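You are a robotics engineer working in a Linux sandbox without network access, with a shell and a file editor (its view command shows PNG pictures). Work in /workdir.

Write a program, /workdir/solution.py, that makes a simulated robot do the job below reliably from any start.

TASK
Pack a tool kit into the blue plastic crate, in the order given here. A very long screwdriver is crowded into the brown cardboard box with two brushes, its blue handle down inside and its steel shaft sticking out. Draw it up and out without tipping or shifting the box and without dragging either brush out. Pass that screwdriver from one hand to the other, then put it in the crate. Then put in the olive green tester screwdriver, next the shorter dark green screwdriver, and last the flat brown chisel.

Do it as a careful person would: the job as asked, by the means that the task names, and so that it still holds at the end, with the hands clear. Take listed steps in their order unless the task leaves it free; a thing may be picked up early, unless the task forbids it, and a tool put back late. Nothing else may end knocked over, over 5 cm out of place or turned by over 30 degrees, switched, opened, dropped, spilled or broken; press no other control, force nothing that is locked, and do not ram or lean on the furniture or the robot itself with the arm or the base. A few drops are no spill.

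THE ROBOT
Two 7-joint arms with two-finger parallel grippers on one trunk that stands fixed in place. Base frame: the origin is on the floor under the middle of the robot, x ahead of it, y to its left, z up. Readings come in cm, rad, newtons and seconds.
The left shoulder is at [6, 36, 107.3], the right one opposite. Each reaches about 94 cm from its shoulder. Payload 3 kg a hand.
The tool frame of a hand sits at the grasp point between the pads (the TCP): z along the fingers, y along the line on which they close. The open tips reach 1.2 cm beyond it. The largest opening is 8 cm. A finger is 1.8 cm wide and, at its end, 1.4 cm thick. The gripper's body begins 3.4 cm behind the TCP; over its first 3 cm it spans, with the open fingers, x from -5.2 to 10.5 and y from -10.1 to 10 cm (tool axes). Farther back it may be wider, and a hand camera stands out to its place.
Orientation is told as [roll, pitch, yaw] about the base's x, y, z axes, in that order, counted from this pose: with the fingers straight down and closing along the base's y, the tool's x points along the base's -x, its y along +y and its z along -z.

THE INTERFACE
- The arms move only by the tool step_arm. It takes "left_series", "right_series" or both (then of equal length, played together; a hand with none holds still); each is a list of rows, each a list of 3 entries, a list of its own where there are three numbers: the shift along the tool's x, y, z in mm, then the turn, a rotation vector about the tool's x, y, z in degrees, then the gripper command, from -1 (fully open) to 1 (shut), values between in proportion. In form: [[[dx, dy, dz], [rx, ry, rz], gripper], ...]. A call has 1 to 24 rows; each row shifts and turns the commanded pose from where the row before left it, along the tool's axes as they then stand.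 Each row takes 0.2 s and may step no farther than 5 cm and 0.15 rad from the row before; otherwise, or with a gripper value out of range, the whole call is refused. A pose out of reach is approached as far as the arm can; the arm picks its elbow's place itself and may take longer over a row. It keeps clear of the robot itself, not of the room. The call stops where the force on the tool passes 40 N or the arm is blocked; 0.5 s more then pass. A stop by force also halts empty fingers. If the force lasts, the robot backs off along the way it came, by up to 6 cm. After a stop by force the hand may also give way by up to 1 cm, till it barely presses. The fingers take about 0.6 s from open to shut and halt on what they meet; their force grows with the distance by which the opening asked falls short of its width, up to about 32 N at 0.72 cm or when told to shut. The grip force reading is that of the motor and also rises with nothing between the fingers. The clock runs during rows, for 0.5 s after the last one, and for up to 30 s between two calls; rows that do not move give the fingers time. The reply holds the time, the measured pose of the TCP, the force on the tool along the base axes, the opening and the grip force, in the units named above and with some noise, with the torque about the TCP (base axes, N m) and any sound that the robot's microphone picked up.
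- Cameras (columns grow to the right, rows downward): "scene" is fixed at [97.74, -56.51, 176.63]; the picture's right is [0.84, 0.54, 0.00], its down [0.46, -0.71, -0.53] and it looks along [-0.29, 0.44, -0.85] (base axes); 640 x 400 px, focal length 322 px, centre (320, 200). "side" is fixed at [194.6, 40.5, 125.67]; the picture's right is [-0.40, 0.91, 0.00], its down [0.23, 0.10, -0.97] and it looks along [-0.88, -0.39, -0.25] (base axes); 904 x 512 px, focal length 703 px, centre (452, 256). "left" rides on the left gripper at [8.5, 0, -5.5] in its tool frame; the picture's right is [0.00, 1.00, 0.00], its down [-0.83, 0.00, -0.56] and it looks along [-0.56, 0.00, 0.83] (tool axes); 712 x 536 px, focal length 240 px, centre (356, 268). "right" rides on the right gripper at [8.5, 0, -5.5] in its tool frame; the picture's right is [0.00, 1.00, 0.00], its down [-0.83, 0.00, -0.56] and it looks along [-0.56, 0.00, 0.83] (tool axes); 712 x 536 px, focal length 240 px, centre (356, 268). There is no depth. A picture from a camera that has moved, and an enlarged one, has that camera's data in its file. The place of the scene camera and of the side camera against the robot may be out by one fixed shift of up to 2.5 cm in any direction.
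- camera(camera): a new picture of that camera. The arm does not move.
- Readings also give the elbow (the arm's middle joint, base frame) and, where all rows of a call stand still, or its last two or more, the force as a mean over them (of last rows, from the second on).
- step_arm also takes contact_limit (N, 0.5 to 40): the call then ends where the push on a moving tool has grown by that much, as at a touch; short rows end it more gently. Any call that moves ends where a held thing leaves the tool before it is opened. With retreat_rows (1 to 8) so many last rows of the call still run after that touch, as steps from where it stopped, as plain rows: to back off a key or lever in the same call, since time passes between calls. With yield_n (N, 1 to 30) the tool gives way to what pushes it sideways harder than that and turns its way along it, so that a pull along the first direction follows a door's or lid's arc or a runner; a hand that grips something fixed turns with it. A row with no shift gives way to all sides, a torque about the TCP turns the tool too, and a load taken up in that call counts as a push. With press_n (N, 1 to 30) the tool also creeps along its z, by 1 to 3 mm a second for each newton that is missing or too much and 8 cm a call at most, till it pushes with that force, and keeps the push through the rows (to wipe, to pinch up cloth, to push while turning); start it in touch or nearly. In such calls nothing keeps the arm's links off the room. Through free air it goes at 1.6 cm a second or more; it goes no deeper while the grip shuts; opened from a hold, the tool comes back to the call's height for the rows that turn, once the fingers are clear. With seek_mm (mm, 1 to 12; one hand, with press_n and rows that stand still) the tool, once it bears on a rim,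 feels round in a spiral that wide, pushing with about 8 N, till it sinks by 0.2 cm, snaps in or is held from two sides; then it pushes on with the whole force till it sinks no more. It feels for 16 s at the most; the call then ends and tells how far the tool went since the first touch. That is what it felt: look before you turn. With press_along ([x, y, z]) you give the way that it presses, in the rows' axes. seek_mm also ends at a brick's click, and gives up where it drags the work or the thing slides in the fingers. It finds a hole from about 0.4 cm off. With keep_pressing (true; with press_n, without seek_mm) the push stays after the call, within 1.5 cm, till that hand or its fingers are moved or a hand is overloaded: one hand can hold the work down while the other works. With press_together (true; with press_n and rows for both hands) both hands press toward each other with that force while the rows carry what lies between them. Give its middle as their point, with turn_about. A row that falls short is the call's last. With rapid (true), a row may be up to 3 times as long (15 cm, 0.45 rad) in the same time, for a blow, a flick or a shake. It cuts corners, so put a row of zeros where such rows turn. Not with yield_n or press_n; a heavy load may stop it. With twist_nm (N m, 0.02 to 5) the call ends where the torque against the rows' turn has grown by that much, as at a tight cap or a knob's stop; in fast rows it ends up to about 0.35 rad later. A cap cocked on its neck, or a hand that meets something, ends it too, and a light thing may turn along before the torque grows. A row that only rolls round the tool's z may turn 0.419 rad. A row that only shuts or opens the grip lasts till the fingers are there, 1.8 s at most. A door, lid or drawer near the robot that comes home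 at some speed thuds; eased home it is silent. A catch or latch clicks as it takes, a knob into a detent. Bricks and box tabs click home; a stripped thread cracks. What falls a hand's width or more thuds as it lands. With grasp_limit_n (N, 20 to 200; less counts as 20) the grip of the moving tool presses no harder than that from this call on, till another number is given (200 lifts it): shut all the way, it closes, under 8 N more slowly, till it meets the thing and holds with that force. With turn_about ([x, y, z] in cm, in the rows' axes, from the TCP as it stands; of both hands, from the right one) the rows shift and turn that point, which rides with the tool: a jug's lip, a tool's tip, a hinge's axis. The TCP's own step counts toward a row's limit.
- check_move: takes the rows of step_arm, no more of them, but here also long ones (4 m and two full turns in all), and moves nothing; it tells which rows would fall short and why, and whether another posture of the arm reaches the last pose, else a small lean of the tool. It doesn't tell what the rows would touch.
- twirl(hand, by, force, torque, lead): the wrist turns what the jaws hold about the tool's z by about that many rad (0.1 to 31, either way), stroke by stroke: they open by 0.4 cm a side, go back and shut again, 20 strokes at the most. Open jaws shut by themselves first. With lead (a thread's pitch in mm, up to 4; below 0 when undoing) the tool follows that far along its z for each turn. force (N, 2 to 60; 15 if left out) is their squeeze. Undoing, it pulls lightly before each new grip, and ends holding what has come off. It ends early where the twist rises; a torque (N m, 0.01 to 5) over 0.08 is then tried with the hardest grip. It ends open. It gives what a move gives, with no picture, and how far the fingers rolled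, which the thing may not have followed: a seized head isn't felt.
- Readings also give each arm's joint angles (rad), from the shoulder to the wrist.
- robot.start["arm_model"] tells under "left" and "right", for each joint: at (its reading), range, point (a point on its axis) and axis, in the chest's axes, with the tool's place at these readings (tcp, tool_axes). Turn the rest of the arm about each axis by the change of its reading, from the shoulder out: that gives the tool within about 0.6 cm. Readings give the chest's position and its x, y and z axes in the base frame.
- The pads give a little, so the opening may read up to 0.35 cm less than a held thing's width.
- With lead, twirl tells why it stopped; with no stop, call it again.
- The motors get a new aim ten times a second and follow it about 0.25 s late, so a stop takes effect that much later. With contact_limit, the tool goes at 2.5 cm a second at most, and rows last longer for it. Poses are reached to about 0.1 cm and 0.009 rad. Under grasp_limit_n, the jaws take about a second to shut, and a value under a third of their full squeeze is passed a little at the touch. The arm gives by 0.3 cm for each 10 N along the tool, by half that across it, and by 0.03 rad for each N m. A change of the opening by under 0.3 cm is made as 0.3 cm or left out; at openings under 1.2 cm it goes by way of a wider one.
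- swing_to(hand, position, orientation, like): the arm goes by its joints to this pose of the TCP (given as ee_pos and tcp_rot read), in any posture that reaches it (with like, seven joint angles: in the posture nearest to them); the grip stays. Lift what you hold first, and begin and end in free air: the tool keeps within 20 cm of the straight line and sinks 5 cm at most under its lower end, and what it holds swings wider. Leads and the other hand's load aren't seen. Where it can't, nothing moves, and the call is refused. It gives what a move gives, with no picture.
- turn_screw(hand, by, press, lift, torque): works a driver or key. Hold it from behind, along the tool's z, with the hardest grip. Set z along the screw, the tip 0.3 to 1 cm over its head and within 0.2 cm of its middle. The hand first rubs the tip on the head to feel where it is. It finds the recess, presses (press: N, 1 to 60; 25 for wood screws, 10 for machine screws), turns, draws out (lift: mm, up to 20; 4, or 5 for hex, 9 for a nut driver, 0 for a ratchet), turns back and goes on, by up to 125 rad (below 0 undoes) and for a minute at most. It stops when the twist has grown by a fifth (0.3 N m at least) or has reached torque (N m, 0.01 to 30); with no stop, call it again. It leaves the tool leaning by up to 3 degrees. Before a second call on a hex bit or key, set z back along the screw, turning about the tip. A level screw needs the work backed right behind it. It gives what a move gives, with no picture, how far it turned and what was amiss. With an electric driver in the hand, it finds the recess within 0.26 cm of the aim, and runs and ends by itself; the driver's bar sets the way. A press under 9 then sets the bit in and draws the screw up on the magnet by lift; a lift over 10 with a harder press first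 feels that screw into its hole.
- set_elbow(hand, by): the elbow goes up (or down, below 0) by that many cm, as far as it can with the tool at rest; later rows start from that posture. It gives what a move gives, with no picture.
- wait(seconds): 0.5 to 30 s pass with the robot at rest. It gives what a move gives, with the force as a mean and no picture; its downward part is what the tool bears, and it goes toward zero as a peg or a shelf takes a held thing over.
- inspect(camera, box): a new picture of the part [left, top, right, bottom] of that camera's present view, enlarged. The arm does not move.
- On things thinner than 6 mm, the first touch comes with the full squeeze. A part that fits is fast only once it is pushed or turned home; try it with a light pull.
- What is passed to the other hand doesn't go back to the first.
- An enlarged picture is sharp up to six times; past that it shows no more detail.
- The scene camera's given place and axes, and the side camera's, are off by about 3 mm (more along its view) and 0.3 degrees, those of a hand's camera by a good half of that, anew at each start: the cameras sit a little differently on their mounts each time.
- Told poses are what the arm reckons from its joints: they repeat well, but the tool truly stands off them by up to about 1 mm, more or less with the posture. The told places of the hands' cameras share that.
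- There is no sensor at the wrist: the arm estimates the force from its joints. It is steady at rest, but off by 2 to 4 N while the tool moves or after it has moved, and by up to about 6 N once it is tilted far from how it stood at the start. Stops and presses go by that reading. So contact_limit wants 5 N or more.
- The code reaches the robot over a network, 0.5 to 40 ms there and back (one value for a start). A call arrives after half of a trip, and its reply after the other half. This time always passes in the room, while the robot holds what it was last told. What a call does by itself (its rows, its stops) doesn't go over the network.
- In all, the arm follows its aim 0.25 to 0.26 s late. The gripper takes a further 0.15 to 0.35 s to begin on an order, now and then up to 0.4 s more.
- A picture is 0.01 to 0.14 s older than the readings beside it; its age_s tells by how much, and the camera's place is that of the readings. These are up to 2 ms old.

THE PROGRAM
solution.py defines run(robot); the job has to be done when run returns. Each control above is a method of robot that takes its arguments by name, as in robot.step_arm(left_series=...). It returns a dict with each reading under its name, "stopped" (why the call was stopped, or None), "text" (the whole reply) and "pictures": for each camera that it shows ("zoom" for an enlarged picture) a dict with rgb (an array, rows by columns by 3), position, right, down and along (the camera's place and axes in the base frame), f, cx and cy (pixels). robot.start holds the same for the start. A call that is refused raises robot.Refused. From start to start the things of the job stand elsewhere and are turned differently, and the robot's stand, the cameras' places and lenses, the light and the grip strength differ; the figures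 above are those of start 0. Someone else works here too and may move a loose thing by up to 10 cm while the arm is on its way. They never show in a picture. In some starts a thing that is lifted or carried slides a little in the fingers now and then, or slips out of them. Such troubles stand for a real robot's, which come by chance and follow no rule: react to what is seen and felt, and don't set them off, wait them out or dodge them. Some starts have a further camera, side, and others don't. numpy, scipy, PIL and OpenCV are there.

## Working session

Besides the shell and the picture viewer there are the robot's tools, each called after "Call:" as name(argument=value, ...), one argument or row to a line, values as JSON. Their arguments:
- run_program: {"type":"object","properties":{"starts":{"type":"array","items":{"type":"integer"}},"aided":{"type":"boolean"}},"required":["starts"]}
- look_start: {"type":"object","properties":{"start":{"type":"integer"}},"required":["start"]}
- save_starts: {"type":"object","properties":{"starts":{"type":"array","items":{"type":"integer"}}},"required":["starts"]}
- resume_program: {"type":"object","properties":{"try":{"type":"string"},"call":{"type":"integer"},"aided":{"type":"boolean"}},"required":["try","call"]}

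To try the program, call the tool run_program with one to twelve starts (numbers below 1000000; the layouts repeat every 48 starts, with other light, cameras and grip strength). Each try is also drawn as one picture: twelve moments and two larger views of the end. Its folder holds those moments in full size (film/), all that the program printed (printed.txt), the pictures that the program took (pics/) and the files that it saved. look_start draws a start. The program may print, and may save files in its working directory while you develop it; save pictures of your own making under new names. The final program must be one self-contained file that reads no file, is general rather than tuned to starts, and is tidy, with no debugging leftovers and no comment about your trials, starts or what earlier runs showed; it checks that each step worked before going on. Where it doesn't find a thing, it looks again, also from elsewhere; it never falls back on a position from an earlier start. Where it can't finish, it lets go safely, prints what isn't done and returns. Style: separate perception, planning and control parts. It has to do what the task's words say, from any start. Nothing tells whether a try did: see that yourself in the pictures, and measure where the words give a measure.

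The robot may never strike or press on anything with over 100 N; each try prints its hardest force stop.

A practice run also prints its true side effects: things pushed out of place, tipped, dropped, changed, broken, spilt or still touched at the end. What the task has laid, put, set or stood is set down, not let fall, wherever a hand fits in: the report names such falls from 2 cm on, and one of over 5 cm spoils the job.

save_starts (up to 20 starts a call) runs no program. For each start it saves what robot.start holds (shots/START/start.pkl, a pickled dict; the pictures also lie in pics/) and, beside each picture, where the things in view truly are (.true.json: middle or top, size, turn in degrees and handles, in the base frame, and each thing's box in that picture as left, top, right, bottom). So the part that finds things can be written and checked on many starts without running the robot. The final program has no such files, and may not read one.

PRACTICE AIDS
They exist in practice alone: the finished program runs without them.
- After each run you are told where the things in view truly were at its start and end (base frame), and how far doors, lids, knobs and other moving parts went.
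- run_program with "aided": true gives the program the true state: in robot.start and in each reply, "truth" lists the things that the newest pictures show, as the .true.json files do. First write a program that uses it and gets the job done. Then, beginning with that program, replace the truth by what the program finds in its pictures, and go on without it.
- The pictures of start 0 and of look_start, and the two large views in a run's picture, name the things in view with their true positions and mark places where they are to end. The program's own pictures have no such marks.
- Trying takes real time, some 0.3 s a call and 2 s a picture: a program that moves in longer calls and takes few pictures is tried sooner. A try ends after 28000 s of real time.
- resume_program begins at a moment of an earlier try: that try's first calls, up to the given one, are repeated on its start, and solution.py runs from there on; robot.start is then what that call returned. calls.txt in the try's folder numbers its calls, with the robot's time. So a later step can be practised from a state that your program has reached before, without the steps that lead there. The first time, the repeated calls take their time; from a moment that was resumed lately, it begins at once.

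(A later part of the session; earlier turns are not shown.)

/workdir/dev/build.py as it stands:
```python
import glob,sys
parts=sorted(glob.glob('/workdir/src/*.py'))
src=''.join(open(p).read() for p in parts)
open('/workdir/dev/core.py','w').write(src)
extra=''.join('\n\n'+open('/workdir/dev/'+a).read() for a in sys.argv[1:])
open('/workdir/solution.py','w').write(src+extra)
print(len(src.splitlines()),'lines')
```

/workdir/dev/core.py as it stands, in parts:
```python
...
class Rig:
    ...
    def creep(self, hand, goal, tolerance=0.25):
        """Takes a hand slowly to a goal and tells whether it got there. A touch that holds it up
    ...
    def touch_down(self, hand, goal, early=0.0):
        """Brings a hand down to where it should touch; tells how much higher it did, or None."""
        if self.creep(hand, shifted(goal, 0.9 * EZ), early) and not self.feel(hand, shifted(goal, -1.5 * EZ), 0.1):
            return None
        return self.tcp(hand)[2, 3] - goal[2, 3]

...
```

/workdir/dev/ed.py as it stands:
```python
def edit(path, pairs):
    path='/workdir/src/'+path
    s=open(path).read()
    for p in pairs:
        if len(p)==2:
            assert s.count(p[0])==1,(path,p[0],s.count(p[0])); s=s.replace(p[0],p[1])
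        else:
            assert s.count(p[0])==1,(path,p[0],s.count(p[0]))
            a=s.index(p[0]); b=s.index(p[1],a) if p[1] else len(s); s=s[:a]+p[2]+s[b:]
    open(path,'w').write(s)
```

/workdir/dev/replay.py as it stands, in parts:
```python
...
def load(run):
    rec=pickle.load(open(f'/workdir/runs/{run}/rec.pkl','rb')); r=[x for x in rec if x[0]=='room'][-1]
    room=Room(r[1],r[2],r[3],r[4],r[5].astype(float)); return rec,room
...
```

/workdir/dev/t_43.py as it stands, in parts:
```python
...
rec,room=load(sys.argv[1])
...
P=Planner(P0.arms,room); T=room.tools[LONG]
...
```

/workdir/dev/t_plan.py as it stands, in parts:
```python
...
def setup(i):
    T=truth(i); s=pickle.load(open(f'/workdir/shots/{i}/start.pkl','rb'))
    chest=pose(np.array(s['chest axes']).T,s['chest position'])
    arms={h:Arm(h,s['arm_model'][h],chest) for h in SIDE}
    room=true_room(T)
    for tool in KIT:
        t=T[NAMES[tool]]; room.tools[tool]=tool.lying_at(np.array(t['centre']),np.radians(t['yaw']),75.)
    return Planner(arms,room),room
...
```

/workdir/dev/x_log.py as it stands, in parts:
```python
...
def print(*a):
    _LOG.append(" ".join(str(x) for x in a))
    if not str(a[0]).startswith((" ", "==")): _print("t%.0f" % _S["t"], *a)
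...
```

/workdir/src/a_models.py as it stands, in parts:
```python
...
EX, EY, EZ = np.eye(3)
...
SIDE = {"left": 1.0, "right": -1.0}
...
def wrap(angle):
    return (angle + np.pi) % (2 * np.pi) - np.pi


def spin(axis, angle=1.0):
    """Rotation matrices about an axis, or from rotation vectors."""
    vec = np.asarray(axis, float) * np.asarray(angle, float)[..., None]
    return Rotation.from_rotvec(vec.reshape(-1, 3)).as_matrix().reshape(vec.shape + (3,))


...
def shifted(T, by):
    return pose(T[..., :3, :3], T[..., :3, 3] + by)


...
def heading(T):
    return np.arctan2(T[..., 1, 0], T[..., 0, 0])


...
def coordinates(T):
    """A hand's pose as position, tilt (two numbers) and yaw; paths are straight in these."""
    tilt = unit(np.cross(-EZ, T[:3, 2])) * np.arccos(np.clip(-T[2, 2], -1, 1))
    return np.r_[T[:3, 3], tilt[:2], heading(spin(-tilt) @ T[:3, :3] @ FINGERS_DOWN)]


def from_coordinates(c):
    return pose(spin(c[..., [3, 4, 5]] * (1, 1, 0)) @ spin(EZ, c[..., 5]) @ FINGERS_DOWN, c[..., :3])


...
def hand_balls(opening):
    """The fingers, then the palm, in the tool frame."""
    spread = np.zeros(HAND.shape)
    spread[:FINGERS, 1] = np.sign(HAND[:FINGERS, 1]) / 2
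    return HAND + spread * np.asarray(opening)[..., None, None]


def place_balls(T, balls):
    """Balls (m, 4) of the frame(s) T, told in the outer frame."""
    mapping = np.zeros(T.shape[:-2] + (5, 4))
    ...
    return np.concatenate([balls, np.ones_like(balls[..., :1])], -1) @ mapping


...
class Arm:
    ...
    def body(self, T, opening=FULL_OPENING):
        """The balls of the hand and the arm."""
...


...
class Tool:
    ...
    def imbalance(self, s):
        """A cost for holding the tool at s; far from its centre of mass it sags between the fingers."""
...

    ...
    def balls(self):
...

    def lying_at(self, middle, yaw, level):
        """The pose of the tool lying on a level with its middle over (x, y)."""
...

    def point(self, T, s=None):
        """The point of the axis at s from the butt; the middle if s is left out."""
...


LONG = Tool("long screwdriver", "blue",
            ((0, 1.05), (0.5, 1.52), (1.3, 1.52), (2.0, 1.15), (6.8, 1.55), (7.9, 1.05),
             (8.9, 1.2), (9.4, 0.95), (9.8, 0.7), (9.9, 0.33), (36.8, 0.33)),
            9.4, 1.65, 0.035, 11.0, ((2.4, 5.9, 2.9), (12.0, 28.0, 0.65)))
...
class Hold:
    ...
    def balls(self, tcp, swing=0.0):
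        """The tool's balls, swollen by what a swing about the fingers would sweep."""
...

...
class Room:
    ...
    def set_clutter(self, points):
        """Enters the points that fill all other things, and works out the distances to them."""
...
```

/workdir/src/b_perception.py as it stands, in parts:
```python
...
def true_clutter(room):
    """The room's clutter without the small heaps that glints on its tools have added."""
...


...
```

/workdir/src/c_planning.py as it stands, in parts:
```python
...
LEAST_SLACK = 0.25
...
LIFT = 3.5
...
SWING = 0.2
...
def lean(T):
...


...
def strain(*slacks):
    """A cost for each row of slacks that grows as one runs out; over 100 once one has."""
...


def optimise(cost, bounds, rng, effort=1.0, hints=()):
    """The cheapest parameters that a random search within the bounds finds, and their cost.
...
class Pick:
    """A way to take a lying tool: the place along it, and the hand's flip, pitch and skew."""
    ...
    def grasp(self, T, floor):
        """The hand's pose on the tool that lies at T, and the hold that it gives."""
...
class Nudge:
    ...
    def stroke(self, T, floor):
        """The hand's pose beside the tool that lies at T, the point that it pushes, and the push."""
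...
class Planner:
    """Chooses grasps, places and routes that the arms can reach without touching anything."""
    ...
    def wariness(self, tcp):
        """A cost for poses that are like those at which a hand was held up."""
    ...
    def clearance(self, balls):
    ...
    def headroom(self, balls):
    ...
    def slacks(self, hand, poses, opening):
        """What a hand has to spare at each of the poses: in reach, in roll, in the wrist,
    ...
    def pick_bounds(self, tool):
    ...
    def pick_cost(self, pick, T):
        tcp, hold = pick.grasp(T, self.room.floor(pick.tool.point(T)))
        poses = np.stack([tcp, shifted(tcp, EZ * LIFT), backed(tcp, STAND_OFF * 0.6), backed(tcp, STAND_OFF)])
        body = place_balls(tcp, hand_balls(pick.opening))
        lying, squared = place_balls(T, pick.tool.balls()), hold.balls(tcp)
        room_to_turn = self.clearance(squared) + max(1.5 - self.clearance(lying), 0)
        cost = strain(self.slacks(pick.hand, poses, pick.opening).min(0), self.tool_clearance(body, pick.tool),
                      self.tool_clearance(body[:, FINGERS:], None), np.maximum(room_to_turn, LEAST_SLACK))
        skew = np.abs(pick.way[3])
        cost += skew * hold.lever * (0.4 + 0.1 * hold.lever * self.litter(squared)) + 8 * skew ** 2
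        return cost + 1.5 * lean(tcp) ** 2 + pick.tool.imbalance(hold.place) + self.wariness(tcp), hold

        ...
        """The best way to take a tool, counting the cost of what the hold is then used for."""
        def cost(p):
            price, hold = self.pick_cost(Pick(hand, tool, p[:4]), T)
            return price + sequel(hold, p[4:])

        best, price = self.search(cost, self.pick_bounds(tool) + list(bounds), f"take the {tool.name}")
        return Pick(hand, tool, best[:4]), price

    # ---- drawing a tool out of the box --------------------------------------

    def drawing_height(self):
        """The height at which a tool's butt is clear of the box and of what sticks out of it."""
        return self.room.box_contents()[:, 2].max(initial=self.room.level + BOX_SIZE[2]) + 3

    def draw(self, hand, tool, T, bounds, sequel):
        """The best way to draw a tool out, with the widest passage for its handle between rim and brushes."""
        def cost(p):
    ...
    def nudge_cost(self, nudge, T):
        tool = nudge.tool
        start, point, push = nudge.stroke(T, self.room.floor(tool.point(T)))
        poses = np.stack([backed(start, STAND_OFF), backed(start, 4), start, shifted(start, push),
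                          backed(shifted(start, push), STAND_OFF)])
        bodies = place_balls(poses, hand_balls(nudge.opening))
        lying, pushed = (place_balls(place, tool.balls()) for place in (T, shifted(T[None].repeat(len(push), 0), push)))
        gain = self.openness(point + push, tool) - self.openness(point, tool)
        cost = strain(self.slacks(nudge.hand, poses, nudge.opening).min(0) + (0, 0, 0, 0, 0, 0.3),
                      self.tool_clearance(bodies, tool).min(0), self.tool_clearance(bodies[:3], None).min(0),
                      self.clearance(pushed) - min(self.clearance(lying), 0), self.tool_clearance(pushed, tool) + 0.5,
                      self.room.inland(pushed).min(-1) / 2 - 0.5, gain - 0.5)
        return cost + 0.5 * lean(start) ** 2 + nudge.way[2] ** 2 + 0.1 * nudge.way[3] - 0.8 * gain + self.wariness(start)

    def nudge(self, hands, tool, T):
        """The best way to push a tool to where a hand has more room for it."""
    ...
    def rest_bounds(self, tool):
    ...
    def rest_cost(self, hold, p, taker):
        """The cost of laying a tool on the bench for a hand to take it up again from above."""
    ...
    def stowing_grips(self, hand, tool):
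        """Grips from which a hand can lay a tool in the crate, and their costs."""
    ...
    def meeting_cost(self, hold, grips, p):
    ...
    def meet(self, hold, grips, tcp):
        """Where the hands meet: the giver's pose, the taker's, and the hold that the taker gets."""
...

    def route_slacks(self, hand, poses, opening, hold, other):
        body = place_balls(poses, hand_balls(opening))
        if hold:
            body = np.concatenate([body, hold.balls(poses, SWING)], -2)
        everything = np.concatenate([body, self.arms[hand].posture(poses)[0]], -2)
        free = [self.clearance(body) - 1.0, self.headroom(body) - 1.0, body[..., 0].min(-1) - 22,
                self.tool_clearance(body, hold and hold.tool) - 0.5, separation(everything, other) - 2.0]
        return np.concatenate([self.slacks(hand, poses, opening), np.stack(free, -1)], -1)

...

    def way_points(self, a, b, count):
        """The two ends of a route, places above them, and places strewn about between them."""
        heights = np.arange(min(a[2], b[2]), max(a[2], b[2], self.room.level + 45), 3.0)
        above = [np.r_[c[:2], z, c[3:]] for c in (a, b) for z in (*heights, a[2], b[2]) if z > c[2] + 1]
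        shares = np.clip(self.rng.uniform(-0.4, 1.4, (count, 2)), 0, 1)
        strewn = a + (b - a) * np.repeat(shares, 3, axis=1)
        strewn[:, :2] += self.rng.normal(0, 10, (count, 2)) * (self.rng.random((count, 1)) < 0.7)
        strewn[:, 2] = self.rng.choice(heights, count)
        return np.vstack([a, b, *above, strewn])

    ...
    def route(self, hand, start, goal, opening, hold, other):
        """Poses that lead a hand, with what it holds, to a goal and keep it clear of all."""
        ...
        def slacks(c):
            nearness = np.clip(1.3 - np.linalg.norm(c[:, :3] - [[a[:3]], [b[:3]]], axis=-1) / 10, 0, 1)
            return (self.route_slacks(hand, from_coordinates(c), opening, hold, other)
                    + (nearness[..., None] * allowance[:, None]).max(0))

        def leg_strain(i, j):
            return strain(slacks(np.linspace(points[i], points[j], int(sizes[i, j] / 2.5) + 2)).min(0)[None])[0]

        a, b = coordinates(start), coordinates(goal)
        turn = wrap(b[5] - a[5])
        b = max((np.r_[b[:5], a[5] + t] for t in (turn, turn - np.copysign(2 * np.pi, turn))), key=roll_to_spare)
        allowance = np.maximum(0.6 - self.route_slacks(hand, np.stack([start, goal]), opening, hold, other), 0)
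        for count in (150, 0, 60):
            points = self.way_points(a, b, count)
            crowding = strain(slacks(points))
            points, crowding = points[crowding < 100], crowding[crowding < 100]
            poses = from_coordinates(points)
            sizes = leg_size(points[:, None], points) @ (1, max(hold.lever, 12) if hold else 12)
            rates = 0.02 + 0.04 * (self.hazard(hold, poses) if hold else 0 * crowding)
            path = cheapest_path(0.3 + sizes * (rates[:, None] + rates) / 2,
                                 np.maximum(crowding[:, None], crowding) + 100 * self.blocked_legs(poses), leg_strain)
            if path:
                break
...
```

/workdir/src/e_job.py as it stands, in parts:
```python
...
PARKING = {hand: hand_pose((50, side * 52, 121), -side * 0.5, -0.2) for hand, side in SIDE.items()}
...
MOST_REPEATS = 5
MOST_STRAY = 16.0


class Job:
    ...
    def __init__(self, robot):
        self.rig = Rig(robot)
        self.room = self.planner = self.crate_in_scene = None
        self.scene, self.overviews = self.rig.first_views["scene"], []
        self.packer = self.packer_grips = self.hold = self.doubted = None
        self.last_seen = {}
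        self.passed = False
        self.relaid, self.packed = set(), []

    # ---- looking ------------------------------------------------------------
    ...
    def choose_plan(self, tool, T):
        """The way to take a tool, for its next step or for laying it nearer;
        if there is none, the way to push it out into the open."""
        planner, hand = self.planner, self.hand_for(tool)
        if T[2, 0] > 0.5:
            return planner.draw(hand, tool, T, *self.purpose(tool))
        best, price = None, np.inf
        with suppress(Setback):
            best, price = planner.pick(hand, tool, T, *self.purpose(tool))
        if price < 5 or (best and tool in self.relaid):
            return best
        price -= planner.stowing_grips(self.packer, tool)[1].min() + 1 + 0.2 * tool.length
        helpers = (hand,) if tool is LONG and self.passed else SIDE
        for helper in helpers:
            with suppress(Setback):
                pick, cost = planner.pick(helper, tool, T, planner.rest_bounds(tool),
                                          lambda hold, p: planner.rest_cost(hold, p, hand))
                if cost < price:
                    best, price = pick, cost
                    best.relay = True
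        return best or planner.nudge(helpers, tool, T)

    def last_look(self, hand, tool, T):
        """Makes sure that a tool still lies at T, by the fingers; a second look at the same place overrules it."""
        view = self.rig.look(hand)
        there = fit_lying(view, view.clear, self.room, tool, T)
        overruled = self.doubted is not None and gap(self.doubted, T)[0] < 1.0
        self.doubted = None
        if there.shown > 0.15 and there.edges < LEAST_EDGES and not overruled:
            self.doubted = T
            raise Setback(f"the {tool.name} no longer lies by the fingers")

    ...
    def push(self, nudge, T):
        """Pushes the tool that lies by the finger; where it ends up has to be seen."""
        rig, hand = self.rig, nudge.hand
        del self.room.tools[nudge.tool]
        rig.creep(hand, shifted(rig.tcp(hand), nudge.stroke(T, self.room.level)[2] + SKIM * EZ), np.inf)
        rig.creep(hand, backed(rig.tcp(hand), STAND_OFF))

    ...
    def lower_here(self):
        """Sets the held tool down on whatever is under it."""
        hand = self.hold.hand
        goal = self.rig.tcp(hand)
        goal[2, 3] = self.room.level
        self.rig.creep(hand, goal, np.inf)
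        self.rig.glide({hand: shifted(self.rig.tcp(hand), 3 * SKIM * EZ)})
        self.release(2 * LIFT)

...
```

View /workdir/dev/m1.png

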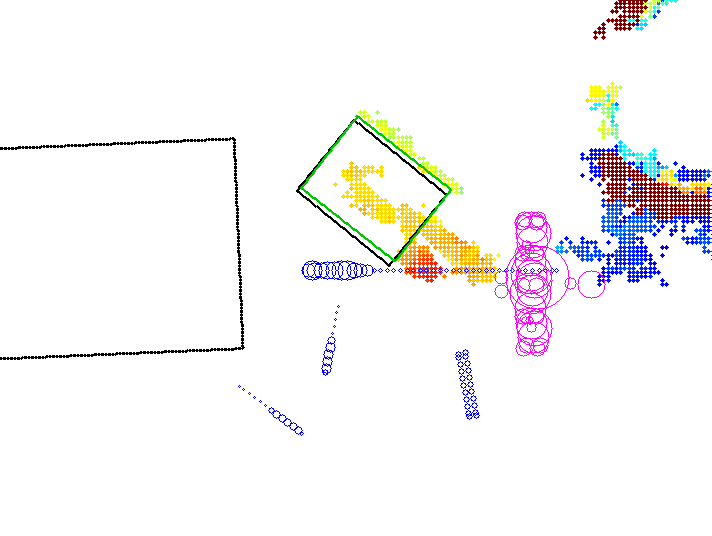

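```bash
cd /workdir; cat > /tmp/e2.py <<'E'
from ed import edit
edit('c_planning.py', [
("""        room_to_turn = self.clearance(squared) + max(1.5 - self.clearance(lying), 0)
""","""        room_to_turn = self.clearance(squared) + max(1.5 - self.clearance(lying), 0)
"""),
("np.maximum(room_to_turn, LEAST_SLACK))","room_to_turn)"),
("""        return cost + 0.5 * lean(start) ** 2 + nudge.way[2] ** 2 + 0.1 * nudge.way[3] - 0.8 * gain + self.wariness(start)
""","""        cost += 0.5 * lean(start) ** 2 + nudge.way[2] ** 2 + 0.1 * nudge.way[3] + self.wariness(start)
        return cost + tool.imbalance(np.clip(nudge.way[0], 0, tool.length)) - 0.8 * gain
"""),
])
E
dev/py /tmp/e2.py; python3 dev/build.py x_log.py; cat >> dev/t_43.py <<'E'
for k in range(4):
    P.rng=np.random.default_rng(k); t0=time.time()
    n=P.nudge(SIDE,LONG,T); st,pt,push=n.stroke(T,room.level); print(n.hand,n.way,pt,push,P.nudge_cost(replace(n,way=n.way[:,None]),T),time.time()-t0)
for dx in (1,2,3,4):
    X=LONG.lying_at(LONG.point(T)-EX*dx*0.6,heading(T)+dx/30,room.level); room.tools[LONG]=X
    p,cst=optimise(lambda p:P.pick_cost(Pick('right',LONG,p),X)[0],P.pick_bounds(LONG),P.rng,3); print(dx,p,'%.1f'%cst)
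E
dev/py dev/t_43.py 035_start43 43
```

```text
2290 lines
left 0.0 [ 2.4  -0.34 -0.13  0.  ] 124.1
left 0.15 [ 2.4  -0.35 -0.13  0.  ] 124.1
left 0.3 [ 2.4  -0.48 -0.13  0.  ] 124.1
right 0.0 [ 2.4   0.66 -0.29  0.  ] 119.5
right 0.15 [ 2.4   0.96 -0.29  0.  ] 119.5
right 0.3 [ 2.4   0.15 -0.29  0.  ] 119.5
right [ 3.7   0.34 -0.24  2.15  0.67 -0.31 -0.04] [ 71.7  -10.91  76.79] [-2.97  0.71  0.  ] [0.7]
right [ 3.41  0.39 -0.25  2.03  0.64 -0.27 -0.02] [ 71.7  -10.62  76.8 ] [-2.83  0.73  0.  ] [0.72] 4.426920652389526
right [ 3.46  0.81 -0.05  2.    0.74 -0.3  -0.13] [ 71.7  -10.67  76.79] [-2.9   0.16  0.  ] [0.88] 4.8647706508636475
right [ 3.77  0.51 -0.2   2.08  0.58 -0.26 -0.01] [ 71.7  -10.98  76.78] [-2.92  0.59  0.  ] [0.64] 5.234194040298462
right [ 3.13  0.66 -0.15  2.43  0.56 -0.17 -0.05] [ 71.7  -10.33  76.81] [-3.29  0.5   0.  ] [0.85] 4.90217661857605
1 [ 2.4   0.53 -0.33  0.02] 7.5
2 [ 2.4   0.8  -0.28 -0.  ] 2.6
3 [ 2.4   0.13 -0.23 -0.  ] 2.3
4 [ 8.74  0.67 -0.37  0.  ] 2.4
```

```bash
cd /workdir; cat > /tmp/e3.py <<'E'
from ed import edit
edit('c_planning.py', [
("""        room_to_turn = self.clearance(squared) + max(1.5 - self.clearance(lying), 0)
""","""        room_to_turn = self.clearance(squared) + max(1.5 - self.clearance(lying), 0)
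        room_to_turn += np.clip(LEAST_SLACK - room_to_turn, 0, 1.0)
"""),
("""    def route_slacks(self, hand, poses, opening, hold, other):""","""    def route_slacks(self, hand, poses, opening, hold, swing, other):"""),
("hold.balls(poses, SWING)], -2)","hold.balls(poses, swing)], -2)"),
("    def way_points(", "        shares = np.clip", '''    def way_points(self, a, b, count, aside):
        """The two ends of a route, places above them and aside from them, and places strewn about between them."""
        heights = np.arange(min(a[2], b[2]), max(a[2], b[2], self.room.level + 45), 3.0)
        above = [np.r_[c[:2], z, c[3:]] for c in (a, b) for z in (*heights, a[2], b[2]) if z > c[2] + 1]
        above += [c + np.r_[spin(EZ, turn) @ (distance, 0, rise), 0, 0, 0] for c in (a, b) for distance in aside
                  for turn in np.arange(8) * np.pi / 4 for rise in (3, 22)]
'''),
("self.route_slacks(hand, from_coordinates(c), opening, hold, other)","self.route_slacks(hand, from_coordinates(c), opening, hold, swing, other)"),
("        allowance = np.maximum(0.6 - self.route_slacks(","            crowding = strain(slacks(points))","""        for count, aside, swing in ((150, (), SWING), (0, (), SWING), (60, (7, 14), SWING / 2), (0, (5, 10, 18), 0)):
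            allowance = np.maximum(0.6 - self.route_slacks(hand, np.stack([start, goal]), opening, hold, swing, other), 0)
            points = self.way_points(a, b, count, aside)
"""),
])
edit('e_job.py', [
("        if price < 5 or (best and tool in self.relaid):","    def last_look(",'''        if price < 5:
            return best
        price -= planner.stowing_grips(self.packer, tool)[1].min()
        helpers = (hand,) if tool is LONG and self.passed else SIDE
        for helper in () if best and tool in self.relaid else helpers:
            with suppress(Setback):
                pick, cost = planner.relay(helper, tool, T, hand)
                if cost < price:
                    best, price = pick, cost
        if best and price > AWKWARD and self.nudges[tool] < MOST_NUDGES:
            with suppress(Setback):
                return planner.nudge(helpers, tool, T)
        return best or planner.nudge(helpers, tool, T)

'''),
("        self.relaid, self.packed = set(), []\n","        self.relaid, self.nudges, self.packed = set(), Counter(), []\n"),
("        del self.room.tools[nudge.tool]\n","        del self.room.tools[nudge.tool]\n        self.nudges[nudge.tool] += 1\n"),
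("MOST_STRAY = 16.0\n","MOST_NUDGES = 3\nMOST_STRAY = 16.0\nAWKWARD = 11.0\n"),
("""        hand = self.hold.hand
        goal = self.rig.tcp(hand)
        goal[2, 3] = self.room.level
        self.rig.creep(hand, goal, np.inf)
""","""        hand, tcp = self.hold.hand, self.rig.tcp(self.hold.hand)
        height = self.planner.headroom(np.vstack([self.hold.balls(tcp), self.rig.body(hand)]))
        self.rig.touch_down(hand, shifted(tcp, -height * EZ), np.inf)
"""),
])
edit('c_planning.py', [
("""    # ---- drawing a tool out of the box""",'''    def relay(self, hand, tool, T, taker):
        """The best way to take a tool only to lay it where the taker can take it better, and its cost."""
        pick, price = self.pick(hand, tool, T, self.rest_bounds(tool), lambda hold, p: self.rest_cost(hold, p, taker))
        return replace(pick, relay=True), price + 1 + 0.2 * tool.length

    # ---- drawing a tool out of the box'''),
])
E
dev/py /tmp/e3.py; python3 dev/build.py x_log.py; cat > dev/t_43.py <<'E'
import sys,time; from replay import *
from t_plan import setup,desc
rec,room=load(sys.argv[1])
P0,room0=setup(int(sys.argv[2]))
room.tools={t:t.lying_at(t.point(T),heading(T),room.level) for t,T in room0.tools.items()}
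room.set_clutter(true_clutter(room))
P=Planner(P0.arms,room); T=room.tools[LONG]
grips=P.stowing_grips('left',LONG); other=P.arms['left'].body(PARKING['left'])
for dx in (0,1,2,3,4):
    X=LONG.lying_at(LONG.point(T)-EX*dx*0.6,heading(T)+dx/30,room.level); room.tools[LONG]=X
    try: pick,price=P.pick('right',LONG,X,P.MEETING_BOUNDS,lambda h,p:P.meeting_cost(h,grips,p))
    except Setback as e: print(e); continue
    tcp,hold=pick.grasp(X,room.level); tcp=shifted(tcp,LIFT*EZ); del room.tools[LONG]
    print(dx,pick.way,'%.1f'%price,grips[1].min())
    for k in range(3):
        g,t,taken=P.meet(hold,grips,tcp); t0=time.time()
        try:
            r=P.route('right',tcp,g,2.9,hold,other)
            cs=[coordinates(x) for x in [tcp]+r]
            for a,b in zip(cs,cs[1:]): b[5]=a[5]+wrap(b[5]-a[5])
            ps=from_coordinates(np.vstack([np.linspace(a,b,20) for a,b in zip(cs,cs[1:])]))
            print('   ',[c[:3].round().tolist() for c in cs],'load %.1f hand %.1f'%(P.clearance(hold.balls(ps)).min(),P.clearance(place_balls(ps,hand_balls(2.9))).min()),'%.1fs'%(time.time()-t0))
        except Setback as e: print('   ',e,time.time()-t0)
E
dev/py dev/t_43.py 035_start43 43
```

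```text
2301 lines
there is no clear way to take the long screwdriver
1 [ 2.4   0.68 -0.32  0.03] 11.8 0.32943740655284187
    [[71.0, -10.0, 80.0], [62.0, -15.0, 104.0], [73.0, -11.0, 104.0], [79.0, -8.0, 101.0]] load 0.9 hand 0.3 0.2s
    [[71.0, -10.0, 80.0], [60.0, -21.0, 98.0], [68.0, -12.0, 104.0], [82.0, -19.0, 101.0]] load 0.9 hand 0.3 0.2s
    [[71.0, -10.0, 80.0], [65.0, -10.0, 86.0], [67.0, -11.0, 104.0], [69.0, -9.0, 101.0], [68.0, -9.0, 101.0]] load 0.9 hand 0.3 0.3s
2 [ 2.4   0.88 -0.29  0.05] 16.2 0.32943740655284187
    [[69.0, -10.0, 80.0], [64.0, -8.0, 107.0], [69.0, -10.0, 104.0], [79.0, -8.0, 101.0]] load 0.3 hand 1.4 0.3s
    [[69.0, -10.0, 80.0], [55.0, -10.0, 102.0], [66.0, -13.0, 107.0], [65.0, -11.0, 101.0]] load 0.3 hand 1.4 4.0s
    [[69.0, -10.0, 80.0], [65.0, -9.0, 83.0], [69.0, -10.0, 101.0], [71.0, -9.0, 101.0], [77.0, -9.0, 101.0]] load 0.3 hand 1.4 0.5s
3 [ 2.4   0.63 -0.28 -0.  ] 8.7 0.32943740655284187
    [[68.0, -10.0, 80.0], [65.0, -13.0, 98.0], [64.0, -14.0, 100.0]] load 2.1 hand 1.2 0.1s
    [[68.0, -10.0, 80.0], [61.0, -17.0, 89.0], [66.0, -12.0, 98.0], [58.0, -20.0, 98.0], [50.0, -28.0, 98.0]] load 2.1 hand 2.1 0.4s
    [[68.0, -10.0, 80.0], [69.0, -10.0, 98.0], [69.0, -11.0, 101.0], [69.0, -13.0, 101.0]] load 2.1 hand 1.0 0.2s
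4 [ 2.8   0.99 -0.34 -0.23] 23.6 0.32943740655284187
    [[67.0, -10.0, 80.0], [61.0, -16.0, 95.0], [61.0, -17.0, 101.0], [71.0, -16.0, 101.0]] load 5.6 hand 1.6 0.4s
    [[67.0, -10.0, 80.0], [67.0, -10.0, 98.0], [67.0, -10.0, 98.0], [60.0, -2.0, 100.0]] load 5.2 hand 1.3 0.2s
    [[67.0, -10.0, 80.0], [67.0, -10.0, 101.0], [72.0, -11.0, 104.0], [81.0, -20.0, 101.0]] load 5.6 hand 1.1 0.3s
```

```bash
cd /workdir; wc -l src/*.py; ls runs | tail -5; cat dev/fk.sh
```

```text
   436 src/a_models.py
   655 src/b_perception.py
   564 src/c_planning.py
   167 src/d_control.py
   479 src/e_job.py
  2301 total
035_start41
035_start42
035_start43
035_start44
035_start45
#!/bin/bash
# usage: fk.sh from to [flags]
export OMP_NUM_THREADS=1 OPENBLAS_NUM_THREADS=1
python3 /workdir/dev/fake.py $3 $1:$2:2 > /tmp/fa.txt 2>&1 &
python3 /workdir/dev/fake.py $3 $(($1+1)):$2:2 > /tmp/fb.txt 2>&1
wait; cat /tmp/fa.txt /tmp/fb.txt
```

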